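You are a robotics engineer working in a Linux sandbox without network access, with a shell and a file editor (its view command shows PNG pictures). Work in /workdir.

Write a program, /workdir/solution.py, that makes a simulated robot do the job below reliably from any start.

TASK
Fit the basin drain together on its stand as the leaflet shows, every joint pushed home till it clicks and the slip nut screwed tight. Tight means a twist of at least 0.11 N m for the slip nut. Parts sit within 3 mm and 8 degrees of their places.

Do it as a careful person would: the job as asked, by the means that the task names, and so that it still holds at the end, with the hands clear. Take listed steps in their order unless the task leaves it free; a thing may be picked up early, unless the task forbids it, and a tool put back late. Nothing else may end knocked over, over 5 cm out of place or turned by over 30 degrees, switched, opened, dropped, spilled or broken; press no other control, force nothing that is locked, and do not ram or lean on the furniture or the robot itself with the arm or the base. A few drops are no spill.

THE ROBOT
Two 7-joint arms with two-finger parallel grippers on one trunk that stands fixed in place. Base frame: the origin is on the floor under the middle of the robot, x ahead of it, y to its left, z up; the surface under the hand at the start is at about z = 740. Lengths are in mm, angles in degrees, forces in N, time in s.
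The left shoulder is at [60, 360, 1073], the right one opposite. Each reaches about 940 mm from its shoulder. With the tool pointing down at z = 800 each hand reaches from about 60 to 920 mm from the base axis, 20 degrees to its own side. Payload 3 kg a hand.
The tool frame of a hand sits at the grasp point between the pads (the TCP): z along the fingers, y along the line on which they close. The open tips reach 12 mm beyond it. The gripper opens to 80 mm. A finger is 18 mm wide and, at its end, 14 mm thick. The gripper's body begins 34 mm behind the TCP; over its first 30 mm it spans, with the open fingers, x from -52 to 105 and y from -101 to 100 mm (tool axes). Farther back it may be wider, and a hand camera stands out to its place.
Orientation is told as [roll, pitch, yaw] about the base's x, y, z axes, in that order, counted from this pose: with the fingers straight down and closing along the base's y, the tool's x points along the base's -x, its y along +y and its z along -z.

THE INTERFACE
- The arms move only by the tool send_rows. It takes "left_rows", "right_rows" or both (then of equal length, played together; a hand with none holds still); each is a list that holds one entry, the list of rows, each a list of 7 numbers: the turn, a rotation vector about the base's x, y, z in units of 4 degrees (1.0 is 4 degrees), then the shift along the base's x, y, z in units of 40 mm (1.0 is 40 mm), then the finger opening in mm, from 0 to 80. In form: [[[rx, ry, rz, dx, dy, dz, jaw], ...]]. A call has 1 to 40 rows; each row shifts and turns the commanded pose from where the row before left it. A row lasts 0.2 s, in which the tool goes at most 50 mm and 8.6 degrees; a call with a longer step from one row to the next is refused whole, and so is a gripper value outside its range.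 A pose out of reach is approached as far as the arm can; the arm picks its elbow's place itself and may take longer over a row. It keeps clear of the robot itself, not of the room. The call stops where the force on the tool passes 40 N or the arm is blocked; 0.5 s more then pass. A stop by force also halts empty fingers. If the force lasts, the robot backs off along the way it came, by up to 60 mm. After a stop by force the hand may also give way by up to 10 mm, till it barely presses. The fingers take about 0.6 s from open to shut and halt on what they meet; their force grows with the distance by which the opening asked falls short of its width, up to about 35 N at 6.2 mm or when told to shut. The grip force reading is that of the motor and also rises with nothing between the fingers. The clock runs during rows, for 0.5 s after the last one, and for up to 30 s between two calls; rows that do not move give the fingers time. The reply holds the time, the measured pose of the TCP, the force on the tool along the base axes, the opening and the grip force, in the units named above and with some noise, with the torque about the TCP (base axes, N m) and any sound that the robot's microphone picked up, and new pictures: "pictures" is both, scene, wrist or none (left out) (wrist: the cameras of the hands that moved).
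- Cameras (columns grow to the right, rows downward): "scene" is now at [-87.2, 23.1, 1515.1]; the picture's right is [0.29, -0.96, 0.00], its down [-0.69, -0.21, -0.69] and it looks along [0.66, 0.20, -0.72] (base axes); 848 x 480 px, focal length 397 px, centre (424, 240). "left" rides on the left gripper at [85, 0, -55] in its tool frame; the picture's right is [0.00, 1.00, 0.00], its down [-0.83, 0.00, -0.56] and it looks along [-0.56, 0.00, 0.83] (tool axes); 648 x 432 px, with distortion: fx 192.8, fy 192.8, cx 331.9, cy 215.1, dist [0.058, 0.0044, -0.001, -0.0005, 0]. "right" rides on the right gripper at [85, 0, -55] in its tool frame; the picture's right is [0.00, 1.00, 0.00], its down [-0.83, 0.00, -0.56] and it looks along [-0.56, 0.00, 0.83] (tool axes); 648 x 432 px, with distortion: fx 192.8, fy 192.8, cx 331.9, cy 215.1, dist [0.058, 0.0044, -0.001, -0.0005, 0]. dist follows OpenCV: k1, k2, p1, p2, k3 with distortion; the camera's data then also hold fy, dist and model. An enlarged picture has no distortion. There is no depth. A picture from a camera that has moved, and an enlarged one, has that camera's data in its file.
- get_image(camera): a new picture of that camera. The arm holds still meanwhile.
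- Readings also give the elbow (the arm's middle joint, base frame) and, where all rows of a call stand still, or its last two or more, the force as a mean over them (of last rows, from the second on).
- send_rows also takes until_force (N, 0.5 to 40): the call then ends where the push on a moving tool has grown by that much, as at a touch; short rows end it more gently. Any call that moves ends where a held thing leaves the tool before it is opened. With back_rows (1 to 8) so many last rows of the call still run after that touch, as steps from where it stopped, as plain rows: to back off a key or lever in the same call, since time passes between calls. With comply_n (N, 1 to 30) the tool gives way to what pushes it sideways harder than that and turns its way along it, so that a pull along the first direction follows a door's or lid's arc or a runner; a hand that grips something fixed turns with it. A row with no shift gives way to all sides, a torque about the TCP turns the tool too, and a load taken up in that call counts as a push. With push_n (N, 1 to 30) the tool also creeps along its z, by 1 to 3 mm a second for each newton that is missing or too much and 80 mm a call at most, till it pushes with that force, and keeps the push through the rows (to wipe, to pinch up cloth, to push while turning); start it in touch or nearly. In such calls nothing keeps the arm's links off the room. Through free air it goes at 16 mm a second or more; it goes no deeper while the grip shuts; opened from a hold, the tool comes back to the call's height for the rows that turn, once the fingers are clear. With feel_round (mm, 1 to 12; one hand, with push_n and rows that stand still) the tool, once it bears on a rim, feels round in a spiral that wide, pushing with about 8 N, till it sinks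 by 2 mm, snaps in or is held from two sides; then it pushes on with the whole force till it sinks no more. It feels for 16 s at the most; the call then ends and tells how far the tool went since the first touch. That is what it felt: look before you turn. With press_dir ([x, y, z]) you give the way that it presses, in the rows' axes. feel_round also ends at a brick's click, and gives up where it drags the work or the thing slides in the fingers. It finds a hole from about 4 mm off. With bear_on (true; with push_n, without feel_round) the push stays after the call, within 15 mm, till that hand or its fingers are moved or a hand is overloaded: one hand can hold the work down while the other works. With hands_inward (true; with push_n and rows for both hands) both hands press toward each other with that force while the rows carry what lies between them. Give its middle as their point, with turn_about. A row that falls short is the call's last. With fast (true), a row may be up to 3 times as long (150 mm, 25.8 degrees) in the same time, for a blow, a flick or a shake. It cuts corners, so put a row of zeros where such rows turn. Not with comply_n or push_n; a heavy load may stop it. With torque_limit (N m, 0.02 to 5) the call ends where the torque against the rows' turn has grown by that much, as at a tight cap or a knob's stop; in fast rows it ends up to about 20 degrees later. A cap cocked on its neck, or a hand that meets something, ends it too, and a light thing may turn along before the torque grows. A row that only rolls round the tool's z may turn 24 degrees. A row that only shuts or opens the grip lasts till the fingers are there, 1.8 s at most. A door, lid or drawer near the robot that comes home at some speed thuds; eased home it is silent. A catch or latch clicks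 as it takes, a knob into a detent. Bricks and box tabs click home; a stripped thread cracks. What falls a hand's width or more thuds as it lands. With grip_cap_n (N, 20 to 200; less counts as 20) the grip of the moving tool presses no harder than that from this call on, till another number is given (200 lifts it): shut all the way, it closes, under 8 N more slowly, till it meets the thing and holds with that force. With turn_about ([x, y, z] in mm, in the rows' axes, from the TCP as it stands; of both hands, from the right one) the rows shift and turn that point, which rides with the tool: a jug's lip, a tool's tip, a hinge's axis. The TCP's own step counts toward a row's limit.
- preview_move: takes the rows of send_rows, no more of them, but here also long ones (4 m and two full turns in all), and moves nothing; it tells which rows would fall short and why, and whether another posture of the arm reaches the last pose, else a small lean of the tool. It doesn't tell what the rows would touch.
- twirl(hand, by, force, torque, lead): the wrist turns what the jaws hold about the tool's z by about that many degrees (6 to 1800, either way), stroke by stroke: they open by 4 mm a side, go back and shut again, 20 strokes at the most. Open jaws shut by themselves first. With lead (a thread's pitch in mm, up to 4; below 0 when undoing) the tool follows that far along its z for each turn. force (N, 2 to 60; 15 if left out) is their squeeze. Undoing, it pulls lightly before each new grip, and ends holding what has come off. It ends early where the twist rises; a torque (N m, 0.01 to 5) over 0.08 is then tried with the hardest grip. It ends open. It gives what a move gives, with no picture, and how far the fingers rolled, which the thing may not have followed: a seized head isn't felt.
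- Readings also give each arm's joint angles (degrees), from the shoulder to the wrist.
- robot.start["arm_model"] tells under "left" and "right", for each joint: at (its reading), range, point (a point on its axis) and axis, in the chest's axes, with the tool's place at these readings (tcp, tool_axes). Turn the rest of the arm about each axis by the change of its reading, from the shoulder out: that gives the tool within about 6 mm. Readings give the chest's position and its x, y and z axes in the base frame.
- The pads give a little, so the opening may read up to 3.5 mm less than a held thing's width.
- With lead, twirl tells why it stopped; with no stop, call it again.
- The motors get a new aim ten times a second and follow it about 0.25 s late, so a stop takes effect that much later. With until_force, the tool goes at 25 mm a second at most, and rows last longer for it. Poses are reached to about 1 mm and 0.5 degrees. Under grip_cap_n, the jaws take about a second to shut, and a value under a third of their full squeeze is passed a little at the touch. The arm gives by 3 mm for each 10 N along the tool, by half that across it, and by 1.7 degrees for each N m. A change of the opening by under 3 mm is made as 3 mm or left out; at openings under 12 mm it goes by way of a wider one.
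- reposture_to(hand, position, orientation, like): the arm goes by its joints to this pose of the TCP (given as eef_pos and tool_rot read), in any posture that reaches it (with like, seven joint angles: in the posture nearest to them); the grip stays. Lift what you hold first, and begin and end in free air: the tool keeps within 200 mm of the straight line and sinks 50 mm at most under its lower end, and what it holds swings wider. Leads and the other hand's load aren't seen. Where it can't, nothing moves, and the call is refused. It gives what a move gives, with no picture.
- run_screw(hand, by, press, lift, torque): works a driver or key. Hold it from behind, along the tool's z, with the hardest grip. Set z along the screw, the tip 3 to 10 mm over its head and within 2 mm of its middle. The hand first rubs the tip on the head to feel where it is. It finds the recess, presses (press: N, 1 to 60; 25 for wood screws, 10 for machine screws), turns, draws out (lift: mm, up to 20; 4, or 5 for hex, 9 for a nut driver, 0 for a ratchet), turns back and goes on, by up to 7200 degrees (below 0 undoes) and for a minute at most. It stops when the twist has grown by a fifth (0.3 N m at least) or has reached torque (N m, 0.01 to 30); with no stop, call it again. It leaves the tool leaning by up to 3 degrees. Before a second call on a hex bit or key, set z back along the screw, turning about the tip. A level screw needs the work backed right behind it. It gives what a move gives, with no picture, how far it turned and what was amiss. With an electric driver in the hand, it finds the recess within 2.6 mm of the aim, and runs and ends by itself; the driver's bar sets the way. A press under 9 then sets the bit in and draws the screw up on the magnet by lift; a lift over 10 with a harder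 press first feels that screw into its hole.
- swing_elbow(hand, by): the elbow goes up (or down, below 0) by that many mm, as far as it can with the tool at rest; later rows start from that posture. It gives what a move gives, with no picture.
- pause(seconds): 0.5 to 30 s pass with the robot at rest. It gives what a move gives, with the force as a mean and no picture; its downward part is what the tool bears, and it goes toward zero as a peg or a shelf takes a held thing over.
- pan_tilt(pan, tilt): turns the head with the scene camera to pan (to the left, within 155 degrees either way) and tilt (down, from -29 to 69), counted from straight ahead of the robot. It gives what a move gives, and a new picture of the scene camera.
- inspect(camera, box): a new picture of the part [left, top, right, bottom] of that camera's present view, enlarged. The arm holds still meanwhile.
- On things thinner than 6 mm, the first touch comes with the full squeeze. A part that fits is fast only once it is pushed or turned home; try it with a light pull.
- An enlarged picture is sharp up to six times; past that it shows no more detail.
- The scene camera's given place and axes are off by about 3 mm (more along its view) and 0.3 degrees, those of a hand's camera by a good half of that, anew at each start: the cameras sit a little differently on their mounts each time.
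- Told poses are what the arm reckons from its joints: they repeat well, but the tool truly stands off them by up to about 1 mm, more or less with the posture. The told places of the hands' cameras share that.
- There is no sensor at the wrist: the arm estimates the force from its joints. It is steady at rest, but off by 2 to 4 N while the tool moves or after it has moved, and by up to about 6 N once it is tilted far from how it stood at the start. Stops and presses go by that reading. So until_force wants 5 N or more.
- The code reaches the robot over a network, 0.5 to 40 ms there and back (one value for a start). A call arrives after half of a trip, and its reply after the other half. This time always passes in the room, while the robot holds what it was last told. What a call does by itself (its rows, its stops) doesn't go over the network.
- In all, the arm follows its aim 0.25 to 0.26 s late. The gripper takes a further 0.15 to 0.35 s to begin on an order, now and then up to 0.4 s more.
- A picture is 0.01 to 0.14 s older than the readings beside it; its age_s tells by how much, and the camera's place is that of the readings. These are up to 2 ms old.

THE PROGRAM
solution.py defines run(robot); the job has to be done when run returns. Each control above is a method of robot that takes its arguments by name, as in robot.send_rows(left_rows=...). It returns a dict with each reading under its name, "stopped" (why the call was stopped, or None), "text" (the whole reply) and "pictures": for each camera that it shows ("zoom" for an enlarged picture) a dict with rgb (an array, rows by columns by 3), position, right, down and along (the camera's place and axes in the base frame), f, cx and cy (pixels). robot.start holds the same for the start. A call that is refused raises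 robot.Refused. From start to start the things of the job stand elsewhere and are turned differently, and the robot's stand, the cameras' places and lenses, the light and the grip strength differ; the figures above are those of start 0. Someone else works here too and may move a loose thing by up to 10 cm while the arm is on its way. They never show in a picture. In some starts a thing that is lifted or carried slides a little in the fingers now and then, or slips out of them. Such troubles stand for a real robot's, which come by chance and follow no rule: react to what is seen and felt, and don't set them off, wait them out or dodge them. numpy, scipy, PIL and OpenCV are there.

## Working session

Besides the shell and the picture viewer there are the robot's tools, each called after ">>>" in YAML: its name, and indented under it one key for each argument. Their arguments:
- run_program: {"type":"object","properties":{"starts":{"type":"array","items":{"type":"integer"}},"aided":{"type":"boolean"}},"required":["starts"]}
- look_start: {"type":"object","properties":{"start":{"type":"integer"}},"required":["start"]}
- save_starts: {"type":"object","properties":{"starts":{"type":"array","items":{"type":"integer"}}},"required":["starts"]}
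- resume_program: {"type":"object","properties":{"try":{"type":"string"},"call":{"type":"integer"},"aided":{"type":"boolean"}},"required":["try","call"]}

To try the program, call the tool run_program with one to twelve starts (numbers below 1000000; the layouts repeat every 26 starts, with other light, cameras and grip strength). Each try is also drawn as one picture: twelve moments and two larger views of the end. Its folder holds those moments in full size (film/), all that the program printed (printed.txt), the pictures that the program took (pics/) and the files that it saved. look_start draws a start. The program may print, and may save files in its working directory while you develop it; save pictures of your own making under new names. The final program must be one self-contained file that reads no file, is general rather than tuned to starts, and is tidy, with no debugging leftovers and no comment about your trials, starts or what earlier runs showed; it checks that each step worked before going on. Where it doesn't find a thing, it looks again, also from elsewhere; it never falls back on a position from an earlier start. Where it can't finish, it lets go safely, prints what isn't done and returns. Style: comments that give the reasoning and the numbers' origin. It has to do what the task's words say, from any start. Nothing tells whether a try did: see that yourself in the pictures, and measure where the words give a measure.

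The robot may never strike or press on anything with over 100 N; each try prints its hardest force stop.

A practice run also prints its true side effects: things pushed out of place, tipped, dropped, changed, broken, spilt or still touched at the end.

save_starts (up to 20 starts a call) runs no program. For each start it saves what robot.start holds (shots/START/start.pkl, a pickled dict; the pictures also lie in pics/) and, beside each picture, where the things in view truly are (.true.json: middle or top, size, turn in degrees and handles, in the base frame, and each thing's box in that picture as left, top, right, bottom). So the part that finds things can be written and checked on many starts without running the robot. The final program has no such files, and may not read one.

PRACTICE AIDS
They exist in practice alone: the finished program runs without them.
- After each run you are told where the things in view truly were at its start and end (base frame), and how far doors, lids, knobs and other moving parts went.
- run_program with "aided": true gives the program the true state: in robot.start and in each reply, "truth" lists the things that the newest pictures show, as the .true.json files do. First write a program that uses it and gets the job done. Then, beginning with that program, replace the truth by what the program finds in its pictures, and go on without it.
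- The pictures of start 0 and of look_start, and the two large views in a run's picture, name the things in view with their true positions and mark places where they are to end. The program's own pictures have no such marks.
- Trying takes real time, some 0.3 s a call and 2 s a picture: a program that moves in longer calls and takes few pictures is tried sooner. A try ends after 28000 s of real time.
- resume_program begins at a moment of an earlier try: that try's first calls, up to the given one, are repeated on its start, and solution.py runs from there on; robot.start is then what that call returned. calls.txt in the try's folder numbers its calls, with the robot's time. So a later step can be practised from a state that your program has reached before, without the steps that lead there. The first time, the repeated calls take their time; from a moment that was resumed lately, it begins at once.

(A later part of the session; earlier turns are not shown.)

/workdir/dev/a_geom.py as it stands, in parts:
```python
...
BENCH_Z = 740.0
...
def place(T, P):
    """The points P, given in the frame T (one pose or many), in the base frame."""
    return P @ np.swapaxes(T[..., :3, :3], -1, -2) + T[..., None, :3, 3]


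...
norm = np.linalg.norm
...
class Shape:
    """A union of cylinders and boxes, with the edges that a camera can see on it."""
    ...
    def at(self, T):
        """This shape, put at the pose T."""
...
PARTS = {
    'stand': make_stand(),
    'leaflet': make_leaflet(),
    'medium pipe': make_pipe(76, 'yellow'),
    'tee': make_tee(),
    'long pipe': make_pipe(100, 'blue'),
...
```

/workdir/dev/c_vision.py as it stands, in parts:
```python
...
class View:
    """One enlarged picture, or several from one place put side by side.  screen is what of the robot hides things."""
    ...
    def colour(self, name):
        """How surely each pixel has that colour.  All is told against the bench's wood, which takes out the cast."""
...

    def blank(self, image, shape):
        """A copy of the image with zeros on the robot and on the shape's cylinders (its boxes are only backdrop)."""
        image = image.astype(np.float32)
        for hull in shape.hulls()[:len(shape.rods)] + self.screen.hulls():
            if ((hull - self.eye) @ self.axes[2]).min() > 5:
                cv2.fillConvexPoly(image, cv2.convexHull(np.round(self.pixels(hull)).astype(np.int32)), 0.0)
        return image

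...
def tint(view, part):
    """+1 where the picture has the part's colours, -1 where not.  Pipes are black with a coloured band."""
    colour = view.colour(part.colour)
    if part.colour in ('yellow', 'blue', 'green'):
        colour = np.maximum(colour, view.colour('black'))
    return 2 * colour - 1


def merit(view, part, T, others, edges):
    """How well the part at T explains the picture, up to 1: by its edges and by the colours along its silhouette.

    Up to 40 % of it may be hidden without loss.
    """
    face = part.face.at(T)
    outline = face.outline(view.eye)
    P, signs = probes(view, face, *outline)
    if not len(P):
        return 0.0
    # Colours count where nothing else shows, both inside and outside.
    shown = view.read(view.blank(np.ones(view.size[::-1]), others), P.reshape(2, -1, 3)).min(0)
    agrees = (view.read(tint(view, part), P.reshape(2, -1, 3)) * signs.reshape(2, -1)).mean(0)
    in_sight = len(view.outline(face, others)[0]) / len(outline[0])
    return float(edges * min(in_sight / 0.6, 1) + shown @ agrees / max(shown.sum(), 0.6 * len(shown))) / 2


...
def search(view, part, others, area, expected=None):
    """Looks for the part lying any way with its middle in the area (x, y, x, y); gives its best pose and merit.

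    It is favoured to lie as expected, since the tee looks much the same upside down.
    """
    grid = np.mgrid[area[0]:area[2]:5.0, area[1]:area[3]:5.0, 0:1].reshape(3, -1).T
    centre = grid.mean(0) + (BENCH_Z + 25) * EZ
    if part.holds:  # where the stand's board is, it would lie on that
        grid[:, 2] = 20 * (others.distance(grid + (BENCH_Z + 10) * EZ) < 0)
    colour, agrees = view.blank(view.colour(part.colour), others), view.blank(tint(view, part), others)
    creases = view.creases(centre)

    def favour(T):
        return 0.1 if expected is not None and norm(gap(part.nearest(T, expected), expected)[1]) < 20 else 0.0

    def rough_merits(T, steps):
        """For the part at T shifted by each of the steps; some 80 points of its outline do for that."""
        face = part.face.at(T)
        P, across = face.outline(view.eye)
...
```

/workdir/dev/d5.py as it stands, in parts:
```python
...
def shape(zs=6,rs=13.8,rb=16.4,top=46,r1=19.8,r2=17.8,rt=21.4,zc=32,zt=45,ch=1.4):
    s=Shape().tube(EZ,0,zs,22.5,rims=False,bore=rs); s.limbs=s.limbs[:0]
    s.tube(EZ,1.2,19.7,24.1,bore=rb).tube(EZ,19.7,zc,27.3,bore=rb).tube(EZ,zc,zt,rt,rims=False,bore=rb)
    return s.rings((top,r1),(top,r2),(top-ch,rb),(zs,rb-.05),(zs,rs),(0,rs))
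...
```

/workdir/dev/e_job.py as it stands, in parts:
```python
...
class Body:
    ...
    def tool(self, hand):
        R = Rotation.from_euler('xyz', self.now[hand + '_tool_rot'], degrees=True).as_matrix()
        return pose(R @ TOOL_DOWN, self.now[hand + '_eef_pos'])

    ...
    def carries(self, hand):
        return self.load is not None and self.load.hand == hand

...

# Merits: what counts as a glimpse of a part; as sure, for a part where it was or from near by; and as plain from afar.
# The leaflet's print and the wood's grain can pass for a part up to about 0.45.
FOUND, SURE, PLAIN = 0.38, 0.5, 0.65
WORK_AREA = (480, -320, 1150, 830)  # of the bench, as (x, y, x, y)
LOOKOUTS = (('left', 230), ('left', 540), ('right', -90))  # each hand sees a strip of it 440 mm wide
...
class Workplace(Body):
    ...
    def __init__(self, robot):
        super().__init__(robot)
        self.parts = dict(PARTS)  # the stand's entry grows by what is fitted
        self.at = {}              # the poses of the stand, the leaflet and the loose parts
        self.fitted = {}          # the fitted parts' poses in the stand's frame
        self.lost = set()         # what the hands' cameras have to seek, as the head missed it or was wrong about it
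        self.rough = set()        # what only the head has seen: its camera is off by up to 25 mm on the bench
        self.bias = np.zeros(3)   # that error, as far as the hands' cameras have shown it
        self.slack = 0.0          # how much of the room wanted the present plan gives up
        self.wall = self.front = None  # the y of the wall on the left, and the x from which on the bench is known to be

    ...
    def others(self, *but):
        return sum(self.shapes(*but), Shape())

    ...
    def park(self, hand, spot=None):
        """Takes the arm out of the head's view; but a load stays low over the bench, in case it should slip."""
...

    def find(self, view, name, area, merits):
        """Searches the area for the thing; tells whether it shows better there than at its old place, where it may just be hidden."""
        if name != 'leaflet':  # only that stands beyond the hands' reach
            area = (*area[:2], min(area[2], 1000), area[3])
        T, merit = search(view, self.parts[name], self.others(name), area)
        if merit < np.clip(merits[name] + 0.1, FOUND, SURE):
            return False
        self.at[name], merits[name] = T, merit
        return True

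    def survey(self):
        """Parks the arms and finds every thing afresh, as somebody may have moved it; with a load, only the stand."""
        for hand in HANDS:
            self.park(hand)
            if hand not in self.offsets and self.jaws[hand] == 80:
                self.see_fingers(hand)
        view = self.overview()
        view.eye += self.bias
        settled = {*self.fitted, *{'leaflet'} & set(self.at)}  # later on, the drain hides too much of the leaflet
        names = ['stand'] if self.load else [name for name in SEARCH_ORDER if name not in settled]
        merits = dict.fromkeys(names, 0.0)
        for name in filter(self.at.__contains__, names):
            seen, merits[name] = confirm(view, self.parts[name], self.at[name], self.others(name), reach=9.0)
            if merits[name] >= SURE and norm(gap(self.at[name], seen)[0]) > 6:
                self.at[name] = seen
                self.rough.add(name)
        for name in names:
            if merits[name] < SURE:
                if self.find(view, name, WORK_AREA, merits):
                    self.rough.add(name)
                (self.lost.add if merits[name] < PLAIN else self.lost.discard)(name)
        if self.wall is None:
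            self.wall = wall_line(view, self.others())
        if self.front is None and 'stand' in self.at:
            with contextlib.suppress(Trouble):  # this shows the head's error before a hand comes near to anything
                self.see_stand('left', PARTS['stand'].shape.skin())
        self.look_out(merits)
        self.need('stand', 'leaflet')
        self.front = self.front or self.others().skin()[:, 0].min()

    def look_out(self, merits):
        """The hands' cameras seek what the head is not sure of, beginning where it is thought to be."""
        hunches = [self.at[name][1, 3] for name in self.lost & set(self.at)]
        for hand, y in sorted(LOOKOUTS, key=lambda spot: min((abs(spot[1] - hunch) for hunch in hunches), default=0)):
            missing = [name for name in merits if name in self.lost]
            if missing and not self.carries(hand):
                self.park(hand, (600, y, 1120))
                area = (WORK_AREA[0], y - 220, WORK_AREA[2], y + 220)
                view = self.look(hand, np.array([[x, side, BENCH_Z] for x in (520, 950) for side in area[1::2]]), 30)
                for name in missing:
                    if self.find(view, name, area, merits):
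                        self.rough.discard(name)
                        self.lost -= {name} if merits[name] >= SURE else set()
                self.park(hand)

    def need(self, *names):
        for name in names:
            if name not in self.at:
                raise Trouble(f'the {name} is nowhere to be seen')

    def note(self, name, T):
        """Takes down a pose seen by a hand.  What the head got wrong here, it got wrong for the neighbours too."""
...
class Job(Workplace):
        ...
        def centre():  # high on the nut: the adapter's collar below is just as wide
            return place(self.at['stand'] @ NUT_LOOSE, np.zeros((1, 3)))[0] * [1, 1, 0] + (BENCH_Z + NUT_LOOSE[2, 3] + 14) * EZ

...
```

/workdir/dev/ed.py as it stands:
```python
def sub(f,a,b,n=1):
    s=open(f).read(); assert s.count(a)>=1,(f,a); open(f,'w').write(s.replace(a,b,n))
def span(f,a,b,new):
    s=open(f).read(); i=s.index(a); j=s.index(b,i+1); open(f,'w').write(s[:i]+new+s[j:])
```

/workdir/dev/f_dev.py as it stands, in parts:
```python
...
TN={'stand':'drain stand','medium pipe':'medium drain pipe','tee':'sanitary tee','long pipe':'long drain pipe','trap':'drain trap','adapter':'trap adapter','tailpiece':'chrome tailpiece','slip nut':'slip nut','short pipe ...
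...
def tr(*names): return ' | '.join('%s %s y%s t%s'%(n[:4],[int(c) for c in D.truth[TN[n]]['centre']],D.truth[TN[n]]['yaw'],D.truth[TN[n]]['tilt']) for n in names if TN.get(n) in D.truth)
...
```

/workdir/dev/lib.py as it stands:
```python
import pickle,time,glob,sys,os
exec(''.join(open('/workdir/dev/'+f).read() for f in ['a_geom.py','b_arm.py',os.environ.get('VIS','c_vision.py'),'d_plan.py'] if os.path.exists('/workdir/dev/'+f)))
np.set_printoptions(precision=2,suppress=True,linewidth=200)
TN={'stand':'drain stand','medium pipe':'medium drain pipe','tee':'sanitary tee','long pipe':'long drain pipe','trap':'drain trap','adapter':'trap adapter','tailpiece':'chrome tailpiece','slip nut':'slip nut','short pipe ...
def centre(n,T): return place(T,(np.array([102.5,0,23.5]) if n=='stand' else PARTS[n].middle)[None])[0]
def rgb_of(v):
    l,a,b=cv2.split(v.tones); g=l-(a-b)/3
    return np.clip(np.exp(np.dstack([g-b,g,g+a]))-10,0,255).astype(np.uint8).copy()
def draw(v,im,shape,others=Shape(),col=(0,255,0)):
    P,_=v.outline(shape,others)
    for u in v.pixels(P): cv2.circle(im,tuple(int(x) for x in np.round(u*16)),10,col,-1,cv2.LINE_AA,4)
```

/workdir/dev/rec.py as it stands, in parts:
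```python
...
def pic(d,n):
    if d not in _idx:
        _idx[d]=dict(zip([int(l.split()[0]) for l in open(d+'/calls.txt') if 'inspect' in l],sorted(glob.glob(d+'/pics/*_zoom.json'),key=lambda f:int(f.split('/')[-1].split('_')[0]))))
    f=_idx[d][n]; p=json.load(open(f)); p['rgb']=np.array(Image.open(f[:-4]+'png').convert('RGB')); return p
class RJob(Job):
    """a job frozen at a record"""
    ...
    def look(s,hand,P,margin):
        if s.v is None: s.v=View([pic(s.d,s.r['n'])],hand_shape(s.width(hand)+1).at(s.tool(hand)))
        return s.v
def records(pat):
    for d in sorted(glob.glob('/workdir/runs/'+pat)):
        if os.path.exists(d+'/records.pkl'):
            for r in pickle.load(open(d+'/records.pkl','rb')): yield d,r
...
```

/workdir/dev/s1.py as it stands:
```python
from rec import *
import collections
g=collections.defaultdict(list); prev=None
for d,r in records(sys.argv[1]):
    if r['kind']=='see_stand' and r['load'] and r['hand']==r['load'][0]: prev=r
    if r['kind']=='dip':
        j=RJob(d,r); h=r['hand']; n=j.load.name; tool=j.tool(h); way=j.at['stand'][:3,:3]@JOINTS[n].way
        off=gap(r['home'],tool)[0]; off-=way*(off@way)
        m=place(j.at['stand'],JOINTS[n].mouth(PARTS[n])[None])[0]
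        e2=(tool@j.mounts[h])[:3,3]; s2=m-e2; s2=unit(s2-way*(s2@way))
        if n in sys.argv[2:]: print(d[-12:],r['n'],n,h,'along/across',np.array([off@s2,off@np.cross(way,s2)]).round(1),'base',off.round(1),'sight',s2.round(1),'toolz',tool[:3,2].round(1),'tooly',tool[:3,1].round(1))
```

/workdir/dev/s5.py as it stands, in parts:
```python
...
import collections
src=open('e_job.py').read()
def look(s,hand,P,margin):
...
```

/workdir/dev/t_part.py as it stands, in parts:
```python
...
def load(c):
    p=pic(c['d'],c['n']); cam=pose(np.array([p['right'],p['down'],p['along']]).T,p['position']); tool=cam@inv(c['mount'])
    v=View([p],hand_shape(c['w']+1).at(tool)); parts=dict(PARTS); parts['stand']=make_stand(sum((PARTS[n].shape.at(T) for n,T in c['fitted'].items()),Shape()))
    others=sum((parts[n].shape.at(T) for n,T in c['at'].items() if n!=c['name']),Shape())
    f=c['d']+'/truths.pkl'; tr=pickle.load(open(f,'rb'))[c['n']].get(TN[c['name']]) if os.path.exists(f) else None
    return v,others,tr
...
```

View /tmp/a.png

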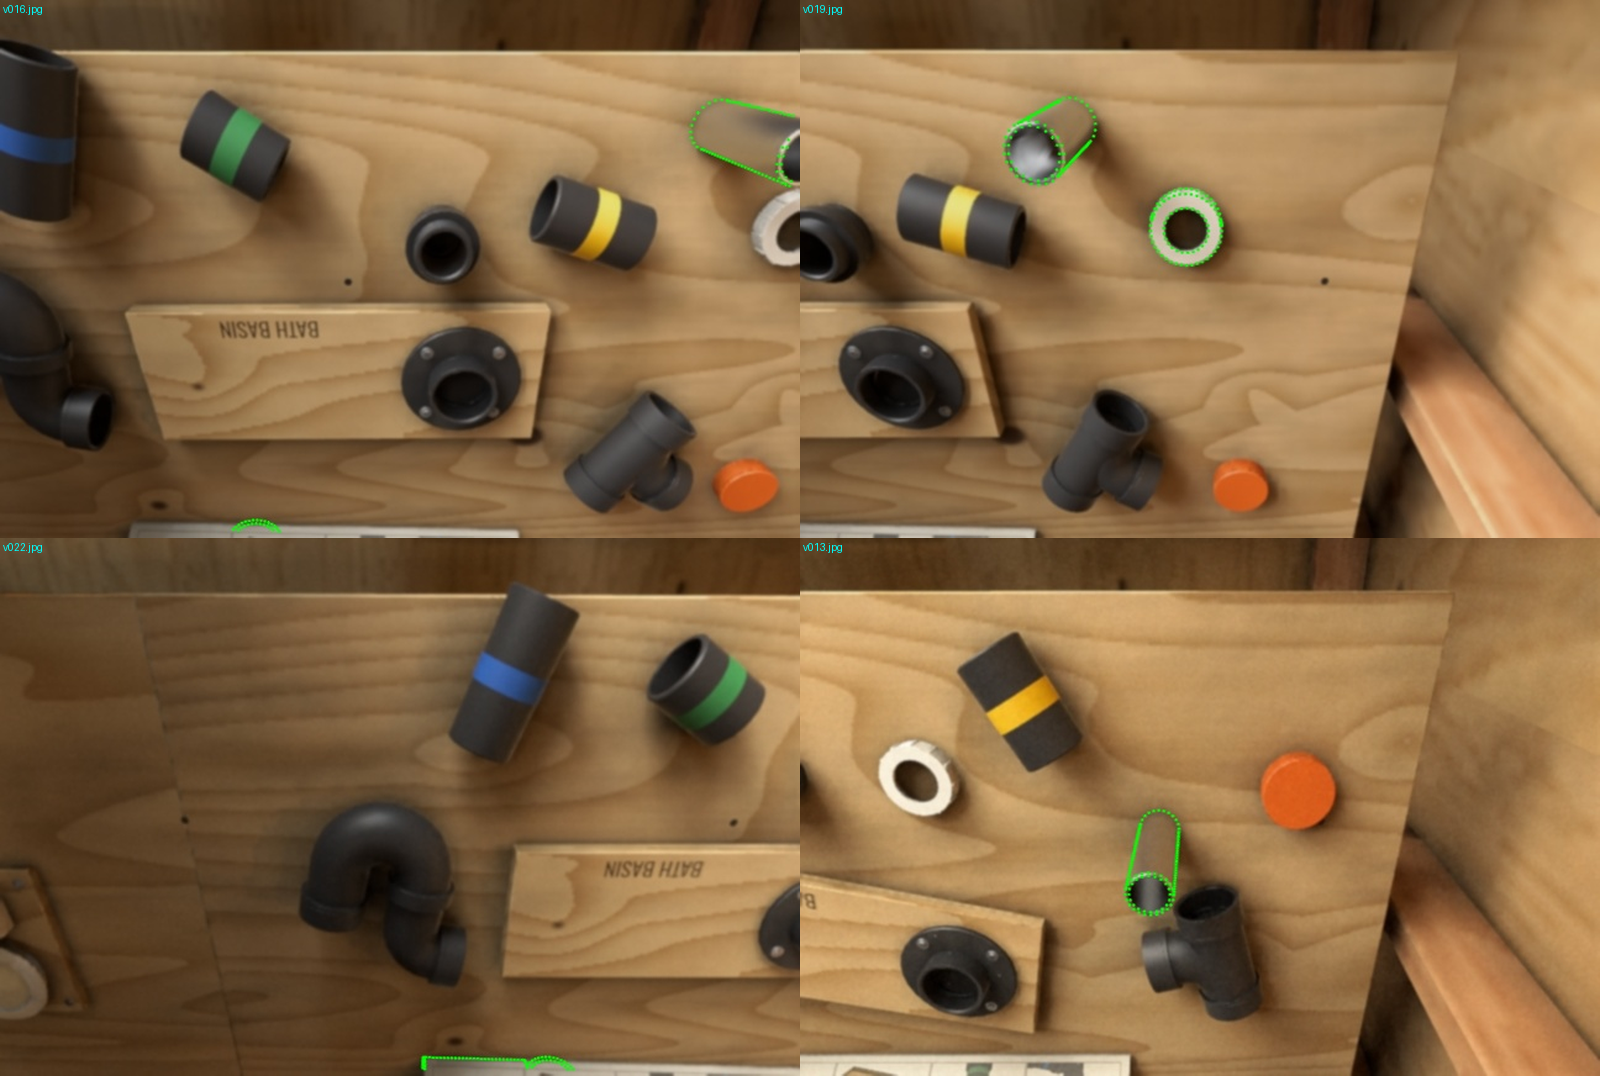

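```bash
cd /workdir/dev; grep -n "def hulls" -A16 a_geom.py; cat > e1.py <<'E'
from ed import *
sub('c_vision.py','''    def blank(self, image, shape):
        """A copy of the image with zeros on the robot and on the shape's cylinders (its boxes are only backdrop)."""
        image = image.astype(np.float32)
        for hull in shape.hulls()[:len(shape.rods)] + self.screen.hulls():
''','''    def blank(self, image, shape, colour=None):
        """A copy of the image with zeros on the robot and on the shape's cylinders.

        Its boxes are only backdrop; but a pale colour can't be told against the tall one, the leaflet.
        """
        image, hulls = image.astype(np.float32), shape.hulls()
        tall = [hull for hull in hulls[len(shape.rods):] if colour in ('white', 'chrome') and np.ptp(hull[:, 2]) > 100]
        for hull in hulls[:len(shape.rods)] + tall + self.screen.hulls():
''')
sub('c_vision.py',"view.blank(np.ones(view.size[::-1]), others), P","view.blank(np.ones(view.size[::-1]), others, part.colour), P")
sub('c_vision.py',"""    colour, agrees = view.blank(view.colour(part.colour), others), view.blank(tint(view, part), others)
""","""    colour, agrees = (view.blank(image, others, part.colour) for image in (view.colour(part.colour), tint(view, part)))
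""")
E
cp c_vision.py c_vision.old; python3 e1.py; cat > o4.py <<'E'
from rec import *
for d in sorted(glob.glob('/workdir/runs/037*')):
    R=pickle.load(open(d+'/records.pkl','rb')); out=[]
    last=R[-1]; tr=last['truth']
    ins=[int(l.split()[0]) for l in open(d+'/calls.txt') if 'inspect' in l]
    j=RJob(d,last); head=View([pic(d,n) for n in ins[2:4]])
    views=[(head,(480,-320,1000,830))]
    for r,(h,y) in zip(R[-3:],LOOKOUTS):
        q=RJob(d,r); v=q.look(h,0,0); v.eye+=q.tool(h)[:3,:3]@q.offsets[h]; views.append((v,(480,y-220,1000,y+220)))
    c=np.array(tr[TN['stand']]['centre'])
    T=search(head,PARTS['stand'],Shape(),WORK_AREA)[0]; head.eye+=(c-centre('stand',T))*[1,1,0]
    for n in('tailpiece','slip nut'):
        for v,area in views:
            T,m=search(v,PARTS[n],j.others(n),area)
            ok=T is not None and norm(centre(n,T)-tr[TN[n]]['centre'])<14
            out.append('%s%.2f%s'%(n[0],m,'*' if ok else '' if m<0.4 else str(centre(n,T).round().astype(int))))
    print(d[-3:],' '.join(out),flush=True)
E
python3 o4.py
```

```text
151:    def hulls(self, n=16):
152-        """For each cylinder and box, points whose convex hull it is."""
153-        t = np.linspace(0, 2 * np.pi, n, endpoint=False)
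154-        out = []
155-        for rod in self.rods:
156-            u, v = square_to(rod[3:6])
157-            circle = rod[:3] + rod[7] * (np.outer(np.cos(t), u) + np.outer(np.sin(t), v))
158-            out.append(np.vstack([circle - rod[3:6] * rod[6], circle + rod[3:6] * rod[6]]))
159-        signs = np.array([[i, j, k] for i in (-1, 1) for j in (-1, 1) for k in (-1, 1)])
160-        return out + [place(B, signs * half) for B, half in self.boxes]
161-
162-    def skin(self):
163-        """Points spread over the surface: the hulls, and a circle half way along each long cylinder."""
164-        hulls = self.hulls(10)
165-        return np.vstack(hulls + [(hull[:10] + hull[10:]) / 2 for hull, rod in zip(hulls, self.rods) if rod[6] > 20])
166-
167-    def distance(self, P):
117 t0.51* t0.26 t0.60* t0.40 s0.83* s0.21 s0.82* s0.00
121 t0.60* t0.37 t0.56* t0.40[952  15 756] s0.86* s0.83* s0.81* s0.00
128 t0.55* t0.57* t0.54* t0.40[973 -10 756] s0.53* s0.25 s0.78* s0.16
130 t0.55* t0.24 t0.73* t0.42[865  61 756] s0.85* s0.81* s0.80* s0.00
132 t0.59* t0.37 t0.51* t0.49[892  42 756] s0.83* s0.78* s0.77* s0.00
140 t0.52* t0.31 t0.55* t0.36 s0.68* s0.00 s0.78* s0.00
142 t0.53* t0.34 t0.55* t0.44[ 662 -120  776] s0.82* s0.80* s0.77* s0.00
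144 t0.42* t0.24 t0.52* t0.33 s0.83* s0.81* s0.78* s0.00
```

```bash
cd /workdir/dev; cat > e1.py <<'E'
from ed import *
span('e_job.py',"    def find(self, view","    def survey(self",'''    def seek(self, view, name, area):
        if name != 'leaflet':  # only that stands beyond the hands' reach
            area = (*area[:2], min(area[2], 1000), area[3])
        return search(view, self.parts[name], self.others(name), area)

''')
sub('e_job.py',"""            if merits[name] < SURE:
                if self.find(view, name, WORK_AREA, merits):
                    self.rough.add(name)
                (self.lost.add if merits[name] < PLAIN else self.lost.discard)(name)
""","""            if merits[name] < SURE:
                T, merit = self.seek(view, name, WORK_AREA)
                if merit >= np.clip(merits[name] + 0.1, FOUND, SURE):  # else it may just be hidden where it was
                    self.at[name], merits[name] = T, merit
                    self.rough.add(name)
                self.lost = self.lost | {name} if merits[name] < PLAIN else self.lost - {name}
""")
span('e_job.py',"    def look_out(self","    def need(self",'''    def look_out(self, merits):
        """The hands' cameras seek what the head is not sure of, first where it is thought to be."""
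        hunches = {name: place(self.at[name], PARTS[name].middle[None])[0] for name in self.lost & set(self.at)}
        for hand, y in sorted(LOOKOUTS, key=lambda strip: min((abs(strip[1] - p[1]) for p in hunches.values()), default=0)):
            missing = [name for name in merits if name in self.lost]
            if missing and not self.carries(hand):
                self.park(hand, (600, y, 1120))
                area = (WORK_AREA[0], y - 220, WORK_AREA[2], y + 220)
                view = self.look(hand, np.array([[x, side, BENCH_Z] for x in (520, 950) for side in area[1::2]]), 30)
                for name in missing:
                    T, merit = self.seek(view, name, area)
                    if merit >= FOUND and norm(place(T, PARTS[name].middle[None])[0] - hunches.get(name, np.inf)) < 25:
                        merit += 0.2  # two views hardly err alike
                    if merit >= max(merits[name] + 0.05, FOUND):
                        self.at[name], merits[name] = T, merit
                        self.rough.discard(name)
                    if merits[name] >= PLAIN:
                        self.lost.discard(name)
                self.park(hand)

''')
sub('e_job.py',"""# Merits: what counts as a glimpse of a part; as sure, for a part where it was or from near by; and as plain from afar.
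# The leaflet's print and the wood's grain can pass for a part up to about 0.45.
""","""# Merits: what counts as a glimpse of a part, as enough to show that it is still there, and as leaving no doubt.
# The wood's edges can pass for a part up to 0.5, and the chrome tailpiece, which mirrors the wood, hardly gets more.
""")
sub('e_job.py',"what the hands' cameras have to seek, as the head missed it or was wrong about it","what the hands' cameras have to seek, as the head is not sure of it or was wrong about it")
E
python3 e1.py; sed -n '/def survey/,/def need/p' e_job.py; grep -n "\.find(" *.py | head
```

```text
    def survey(self):
        """Parks the arms and finds every thing afresh, as somebody may have moved it; with a load, only the stand."""
        for hand in HANDS:
            self.park(hand)
            if hand not in self.offsets and self.jaws[hand] == 80:
                self.see_fingers(hand)
        view = self.overview()
        view.eye += self.bias
        settled = {*self.fitted, *{'leaflet'} & set(self.at)}  # later on, the drain hides too much of the leaflet
        names = ['stand'] if self.load else [name for name in SEARCH_ORDER if name not in settled]
        merits = dict.fromkeys(names, 0.0)
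        for name in filter(self.at.__contains__, names):
            seen, merits[name] = confirm(view, self.parts[name], self.at[name], self.others(name), reach=9.0)
            if merits[name] >= SURE and norm(gap(self.at[name], seen)[0]) > 6:
                self.at[name] = seen
                self.rough.add(name)
        for name in names:
            if merits[name] < SURE:
                T, merit = self.seek(view, name, WORK_AREA)
                if merit >= np.clip(merits[name] + 0.1, FOUND, SURE):  # else it may just be hidden where it was
                    self.at[name], merits[name] = T, merit
                    self.rough.add(name)
                self.lost = self.lost | {name} if merits[name] < PLAIN else self.lost - {name}
        if self.wall is None:
            self.wall = wall_line(view, self.others())
        if self.front is None and 'stand' in self.at:
            with contextlib.suppress(Trouble):  # this shows the head's error before a hand comes near to anything
                self.see_stand('left', PARTS['stand'].shape.skin())
        self.look_out(merits)
        self.need('stand', 'leaflet')
        self.front = self.front or self.others().skin()[:, 0].min()

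    def look_out(self, merits):
        """The hands' cameras seek what the head is not sure of, first where it is thought to be."""
        hunches = {name: place(self.at[name], PARTS[name].middle[None])[0] for name in self.lost & set(self.at)}
        for hand, y in sorted(LOOKOUTS, key=lambda strip: min((abs(strip[1] - p[1]) for p in hunches.values()), default=0)):
            missing = [name for name in merits if name in self.lost]
            if missing and not self.carries(hand):
                self.park(hand, (600, y, 1120))
                area = (WORK_AREA[0], y - 220, WORK_AREA[2], y + 220)
                view = self.look(hand, np.array([[x, side, BENCH_Z] for x in (520, 950) for side in area[1::2]]), 30)
                for name in missing:
                    T, merit = self.seek(view, name, area)
                    if merit >= FOUND and norm(place(T, PARTS[name].middle[None])[0] - hunches.get(name, np.inf)) < 25:
                        merit += 0.2  # two views hardly err alike
                    if merit >= max(merits[name] + 0.05, FOUND):
                        self.at[name], merits[name] = T, merit
                        self.rough.discard(name)
                    if merits[name] >= PLAIN:
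                        self.lost.discard(name)
                self.park(hand)

    def need(self, *names):
e1.py:9:                if self.find(view, name, WORK_AREA, merits):
```

```bash
cd /workdir/dev; python3 s1.py '035*' trap 'short pipe' | cut -c1-150; for f in a_geom b_arm c_vision d_plan e_job; do awk -v f=$f 'length>130{n++} length>120{m++} END{print f, NR, n+0, m+0}' $f.py; done; sed -n 1,150p a_geom.py
```

```text
035_start137 168 trap right along/across [-0.3  0.5] base [-0.3 -0.  -0.5] sight [1. 0. 0.] toolz [ 1.  0. -0.] tooly [-0.  0. -1.]
035_start137 424 short pipe left along/across [-2.6  0.1] base [ 0.6  2.6 -0. ] sight [-0.3 -1.   0. ] toolz [-0.3 -0.9 -0.3] tooly [ 1.  -0.3  0. ]
035_start138 155 trap right along/across [-0.3 -0.4] base [-0.3 -0.   0.4] sight [ 1.  0. -0.] toolz [ 1.  -0.1 -0. ] tooly [-0. -0. -1.]
035_start138 384 short pipe left along/across [-0.3 -0.7] base [0.7 0.2 0. ] sight [-0.1 -1.  -0. ] toolz [-0.  -1.  -0.3] tooly [ 1. -0.  0.]
035_start139 155 trap right along/across [-0.7  0.3] base [-0.7  0.  -0.2] sight [ 1.  -0.  -0.1] toolz [ 1.   0.1 -0.1] tooly [-0.1  0.  -1. ]
035_start139 379 short pipe left along/across [0.1 0.1] base [-0.1 -0.1  0. ] sight [-0.1 -1.   0. ] toolz [-0.1 -1.  -0.3] tooly [ 1.  -0.1  0. ]
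035_start140 195 trap right along/across [0.6 0.8] base [ 0.6 -0.1 -0.8] sight [ 1.  -0.1  0.1] toolz [ 1.  -0.   0.1] tooly [ 0.1 -0.  -1. ]
035_start140 434 short pipe left along/across [-1.2  0.8] base [-0.6  1.3  0. ] sight [-0.1 -1.  -0. ] toolz [-0.1 -0.7 -0.7] tooly [ 1.  -0.1  0. ]
035_start141 203 trap right along/across [ 0.3 -0.9] base [ 0.6 -0.2  0.7] sight [ 0.9 -0.3 -0.4] toolz [ 0.9 -0.1 -0.4] tooly [-0.4  0.1 -0.9]
035_start141 447 short pipe left along/across [ 0. -0.] base [0. 0. 0.] sight [ 1.  -0.1 -0. ] toolz [ 0.7 -0.1 -0.7] tooly [ 0.1  1.  -0. ]
035_start142 222 trap right along/across [ 3.3 -1.1] base [ 3.4 -0.  -0.6] sight [ 0.9 -0.  -0.5] toolz [ 0.9 -0.1 -0.4] tooly [-0.4 -0.  -0.9]
035_start142 449 short pipe left along/across [-0.7 -0.9] base [ 0.9  0.6 -0. ] sight [-0. -1.  0.] toolz [-0.  -1.  -0.3] tooly [ 1. -0. -0.]
035_start143 152 trap right along/across [-0.1  0.5] base [-0.  -0.  -0.5] sight [ 1.  -0.   0.1] toolz [1.  0.1 0.1] tooly [ 0.1 -0.  -1. ]
035_start143 379 short pipe left along/across [0.3 0.4] base [-0.4 -0.3 -0. ] sight [-0. -1.  0.] toolz [-0.  -1.  -0.3] tooly [ 1. -0.  0.]
035_start144 227 trap right along/across [ 0.1 -0.3] base [ 0.2 -0.   0.2] sight [ 0.9 -0.2 -0.4] toolz [ 0.9 -0.1 -0.4] tooly [-0.4  0.1 -0.9]
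035_start144 469 short pipe left along/across [-0.7 -0.6] base [-0.7  0.6 -0. ] sight [ 1.  0. -0.] toolz [ 0.7  0.  -0.7] tooly [-0.  1.  0.]
a_geom 344 0 5
b_arm 133 1 3
c_vision 256 2 8
d_plan 388 9 26
e_job 877 13 42
"""Fit the basin drain together on its stand, in the order of the leaflet.

Lengths are in mm, angles in degrees, forces in N.  A pose is a 4 x 4 matrix in the base frame.
"""
import contextlib
import functools

import cv2
import numpy as np
from scipy.spatial.distance import cdist
from scipy.spatial.transform import Rotation

EX, EY, EZ = np.eye(3)
BENCH_Z = 740.0
TOOL_DOWN = np.diag([-1.0, 1.0, -1.0])  # the tool's axes at roll = pitch = yaw = 0


# ------------------------------------------------------------------------------------------ poses

def pose(R=np.eye(3), p=(0.0, 0.0, 0.0)):
    T = np.eye(4)
    T[:3, :3], T[:3, 3] = R, p
    return T


def shift(p):
    return pose(p=p)


def turn(axis, angle, about=np.zeros(3)):
    R = Rotation.from_rotvec(np.asarray(axis) * angle, degrees=True).as_matrix()
    return pose(R, about - R @ about)


def moved(T, d):
    """T (one pose or many) shifted by d in the base frame."""
    T = T.copy()
    T[..., :3, 3] += d
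    return T


def place(T, P):
    """The points P, given in the frame T (one pose or many), in the base frame."""
    return P @ np.swapaxes(T[..., :3, :3], -1, -2) + T[..., None, :3, 3]


def unit(v):
    return v / (np.linalg.norm(v, axis=-1, keepdims=True) + 1e-12)


def square_to(a):
    """Two unit vectors square to a and to each other."""
    u = unit(np.cross(a, EX if abs(a[0]) < 0.9 else EY))
    return u, np.cross(a, u)


def between(a, b):
    return float(np.degrees(np.arctan2(np.linalg.norm(np.cross(a, b)), a @ b)))


def gap(A, B):
    """The shift and the rotation vector that take the pose A to B."""
    return B[:3, 3] - A[:3, 3], Rotation.from_matrix(B[:3, :3] @ A[:3, :3].T).as_rotvec(degrees=True)


def heading(v):
    return float(np.degrees(np.arctan2(v[1], v[0])))


inv = np.linalg.inv
norm = np.linalg.norm


# ----------------------------------------------------------------------------------------- shapes

class Shape:
    """A union of cylinders and boxes, with the edges that a camera can see on it."""

    def __init__(self):
        self.rods = np.zeros((0, 9))   # middle, axis, half length, radius, bore
        self.boxes = []                # pose, half sizes
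        self.edges = np.zeros((0, 6))  # a point on a sharp edge, the edge's direction
        self.limbs = np.zeros((0, 7))  # a point on the axis of a round stretch, that axis, radius

    def ring(self, middle, axis, radius):
        t = np.linspace(0, 2 * np.pi, int(max(10, 1.5 * radius)), endpoint=False)
        u, v = square_to(axis)
        out = np.outer(np.cos(t), u) + np.outer(np.sin(t), v)
        self.edges = np.vstack([self.edges, np.hstack([middle + radius * out, np.cross(axis, out)])])
        return self

    def lines(self, *corners, shut=True, step=6.0):
        corners = np.array(corners, float)
        for a, b in zip(corners, np.roll(corners, -1, 0) if shut else corners[1:]):
            n = int(norm(b - a) / step)
            points = a + np.outer((np.arange(n) + 0.5) / n, b - a)
            self.edges = np.vstack([self.edges, np.hstack([points, np.tile(unit(b - a), (n, 1))])])
        return self

    def rings(self, *levels):
        """Rings round the z axis, each given as (z, radius)."""
        for z, radius in levels:
            self.ring(z * EZ, EZ, radius)
        return self

    def tube(self, axis, start, end, radius, at=(0.0, 0.0, 0.0), rims=True, bore=0.0):
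        """A cylinder along axis through the point at; one can see through its bore."""
        at = np.array(at, float)
        self.rods = np.vstack([self.rods, [*(at + axis * (start + end) / 2), *axis, (end - start) / 2, radius, bore]])
        n = max(1, int((end - start) / 4))
        for s in start + (end - start) * (np.arange(n) + 0.5) / n:
            self.limbs = np.vstack([self.limbs, [*(at + axis * s), *axis, radius]])
        for s in (start, end) if rims else ():
            self.ring(at + axis * s, axis, radius)
        return self

    def bend(self, middle, u, v, sweep, angle, radius):
        """A pipe on an arc of radius sweep that starts at middle + sweep * u and turns toward v."""
        def station(t):
            return middle + sweep * (np.cos(t) * u + np.sin(t) * v), np.cos(t) * v - np.sin(t) * u

        for t in np.radians(np.arange(7.5, angle, 15.0)):  # thinner, so as not to hide the true outline
            p, a = station(t)
            self.rods = np.vstack([self.rods, [*p, *a, 0.14 * sweep, radius - 0.5, 0]])
        for t in np.radians(np.arange(3.0, angle, 6.0)):
            p, a = station(t)
            self.limbs = np.vstack([self.limbs, [*p, *a, radius]])
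        return self

    def box(self, low, high):
        low, high = np.array(low, float), np.array(high, float)
        self.boxes = self.boxes + [(shift((low + high) / 2), (high - low) / 2)]
        return self

    def at(self, T):
        """This shape, put at the pose T."""
        s = Shape()
        for name in ('rods', 'edges', 'limbs'):
            a = getattr(self, name)
            setattr(s, name, np.hstack([place(T, a[:, :3]), a[:, 3:6] @ T[:3, :3].T, a[:, 6:]]))
        s.boxes = [(T @ B, half) for B, half in self.boxes]
        return s

    def __add__(self, other):
        s = Shape()
        for name in ('rods', 'edges', 'limbs'):
            setattr(s, name, np.vstack([getattr(self, name), getattr(other, name)]))
        s.boxes = self.boxes + other.boxes
        return s
```

```bash
cd /workdir/dev; for f in b_arm c_vision d_plan e_job; do awk -v f=$f 'length>128{print f":"NR": "$0}' $f.py; done
```

```text
b_arm:110:                 step = np.degrees(ease + (J @ np.linalg.solve(np.swapaxes(J, 1, 2) @ J + 2e-3 * np.eye(6), rest[..., None]))[..., 0])
c_vision:115:         weight = (peak > before) * (peak >= after) * peak ** 2 / (peak ** 2 + (FAINT / 1.5) ** 2) * np.exp(-0.5 * (where / blur) ** 2)
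c_vision:236:     return max((confirm(view, part, T, others) for T in likely), key=lambda found: found[1] + favour(found[0]), default=(None, 0.0))
d_plan:42: TOUCHES = sorted((1.25 * np.array([i + j / 2, 0.87 * j]) for i in range(-6, 7) for j in range(-3, 4)), key=lambda p: norm(p / [1.5, 1]))[:36]
d_plan:122:         self.risks += 1.5 * ramp(np.degrees(np.arccos(np.abs(sight[:, 2]))), 33, 20)  # seen end on, it hardly shows how it leans
d_plan:139:         return (Room([]).around(tools, hand_balls(open_for(self.widths.min()))) > 0) & (-tools[:, 2, 2] > np.cos(np.radians(LEAN)))
d_plan:188:     return [(backed(tools, HOVER), wide), (backed(tools, HOVER / 2), wide), (tools, wide), (moved(tools, 40 * EZ), hand_balls(width))]
d_plan:306:     leaning = np.array([shift([*middle[:2], skin[:, 2].max()]) @ turn(EZ, a) @ pose(TOOL_DOWN) @ turn(EY, lean) @ turn(EZ, roll) @ shift(-13 * EZ)
d_plan:307:                         for lean in (0, 15, 30, 42, 54, 66) for a in range(0, 360 if lean else 1, 15) for roll in range(0, 360, 15)])
d_plan:311:         """The poses let down onto the part or the bench, and a cost: the tips should hook it from behind, and from both sides."""
d_plan:315:         ahead, *sides = (ramp(alone.around(moved(tools, 6 * d), balls), 0, -4) for d in (way, np.cross(EZ, way), np.cross(way, EZ)))
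d_plan:323:         takes = {hand: grasps.by_kind(rate_grasps(arms[hand], rooms[hand], grasps, end[None], pick_stations)[0][0]) for hand in arms}
d_plan:325:         return min((distance - room_at(end[None])[0]) / 20, *((takes[hand] + np.minimum(fit_costs[hand], 2 * SECOND_GRASP)).min() for hand in arms))
d_plan:330:         starts = functools.cache(lambda hand: lowered(np.concatenate([moved(leaning[hand], -back * way) for back in (0, 0.7 * behind, behind + 14)]), way))
e_job:165:         fits = [settle(view, shape, moved(tool, slide), (9, 9, 9, 0.01, 0.01, 0.01), Shape(), 2.0) for slide in slides[np.argsort(-scores)[:40]]]
e_job:185: SEARCH_ORDER = ('medium pipe', 'long pipe', 'short pipe', 'cap', 'trap', 'stand', 'tee', 'adapter', 'leaflet', 'slip nut', 'tailpiece')
e_job:218:         return Room([*self.shapes(*but), *also, clutter, Balls(self.balls(other(hand))[0])], self.wall or np.inf, self.slack + slack)
e_job:235:         tools = np.array([pose(R, (self.front + x, side, z)) for R in (T[:3, :3], TOOL_DOWN) for x in (120, 170) for z in range(860, 1100, 40)])
e_job:366:         return moved(turn(unit(tilt), max(norm(tilt) - 1, 0), mouth[0]) @ stand @ joint.seat, (place(T @ inv(was), mouth) - mouth)[0])
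e_job:382:             return norm(pads[..., :2], axis=-1) < 13 if load.part.is_round else norm(pads - place(inv(load.hold), PADS[None]), axis=-1) < 30
e_job:403:                 scores = view.along_creases(creases, P[thinned], across[thinned], slides @ tool[:3, :3].T) * np.sqrt(thinned.sum())
e_job:407:         for _ in range(3):  # a rim may have been taken for its neighbour: a little nearer or farther, or swivelled, may fit better
e_job:409:             better = best(fit(moved(turn(EY, angle, hold[:3, 3]) @ hold, by * sight), 3) for angle, by in ((-4, 0), (4, 0), (0, -5), (0, 5)))
e_job:460:         """Where the stand may be for this joint, with a cost.  For a level one it can be drawn toward the right arm, and back."""
e_job:468:         for stand, extra in self.stand_places(name) if hand == 'right' or not joint.level else ():  # the left one holds the stand
e_job:477:         rated = self.rate_fits(hand, name, lambda arm, room, seat, stations: rate_grasps(arm, room, grasps, seat[None], stations))
e_job:483:             costs = {hand: self.fit_costs(hand, name) if to_fit else np.zeros(grasps_of(name).kinds.max() + 1) for hand in HANDS}
e_job:492:         """Where no grasp serves: clears away the nearest loose part if those are to blame, else draws the part or the stand aside."""
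e_job:498:             for part in sorted(loose, key=lambda part: PARTS[part].shape.at(loose[part]).distance(ends).min()) if blocked else ():
e_job:506:         if not (clear_away(False) or self.stand_aside(name, False) or self.drag(name) or clear_away(True) or self.stand_aside(name, True)):
e_job:531:         for by in np.array([[-80, 0, 0], [-140, 0, 0], [-110, 110, 0], [-110, -110, 0], [-30, 170, 0]]) if 'tee' in self.fitted else ():
e_job:580:         costs, postures = rate(self.arms[hand], room, pick_stations(moved(tools, (8 if anywhere else 2) * EZ), load.width)[::-1])
e_job:635:         stand, seated = self.parts['stand'].shape.at(self.at['stand']), load.part.shape.at(self.at['stand'] @ JOINTS[load.name].seat)
e_job:734:             if is_fast() or gap(self.tool(hand), home)[0] @ way > 5 + 2 * attempt:  # jammed that far out, it would fall if let go
e_job:741:         seat = self.see_joint(hand, load.name)  # joint and load are seen with one camera held one way, so that its errors cancel
e_job:798:         fits = [settle(view, nut.shape, self.at['stand'] @ NUT_LOOSE @ shift(-down * EZ), (0.5, 0.5, 5, 0.3, 0.3, 0.1), rest, 4.0)
```

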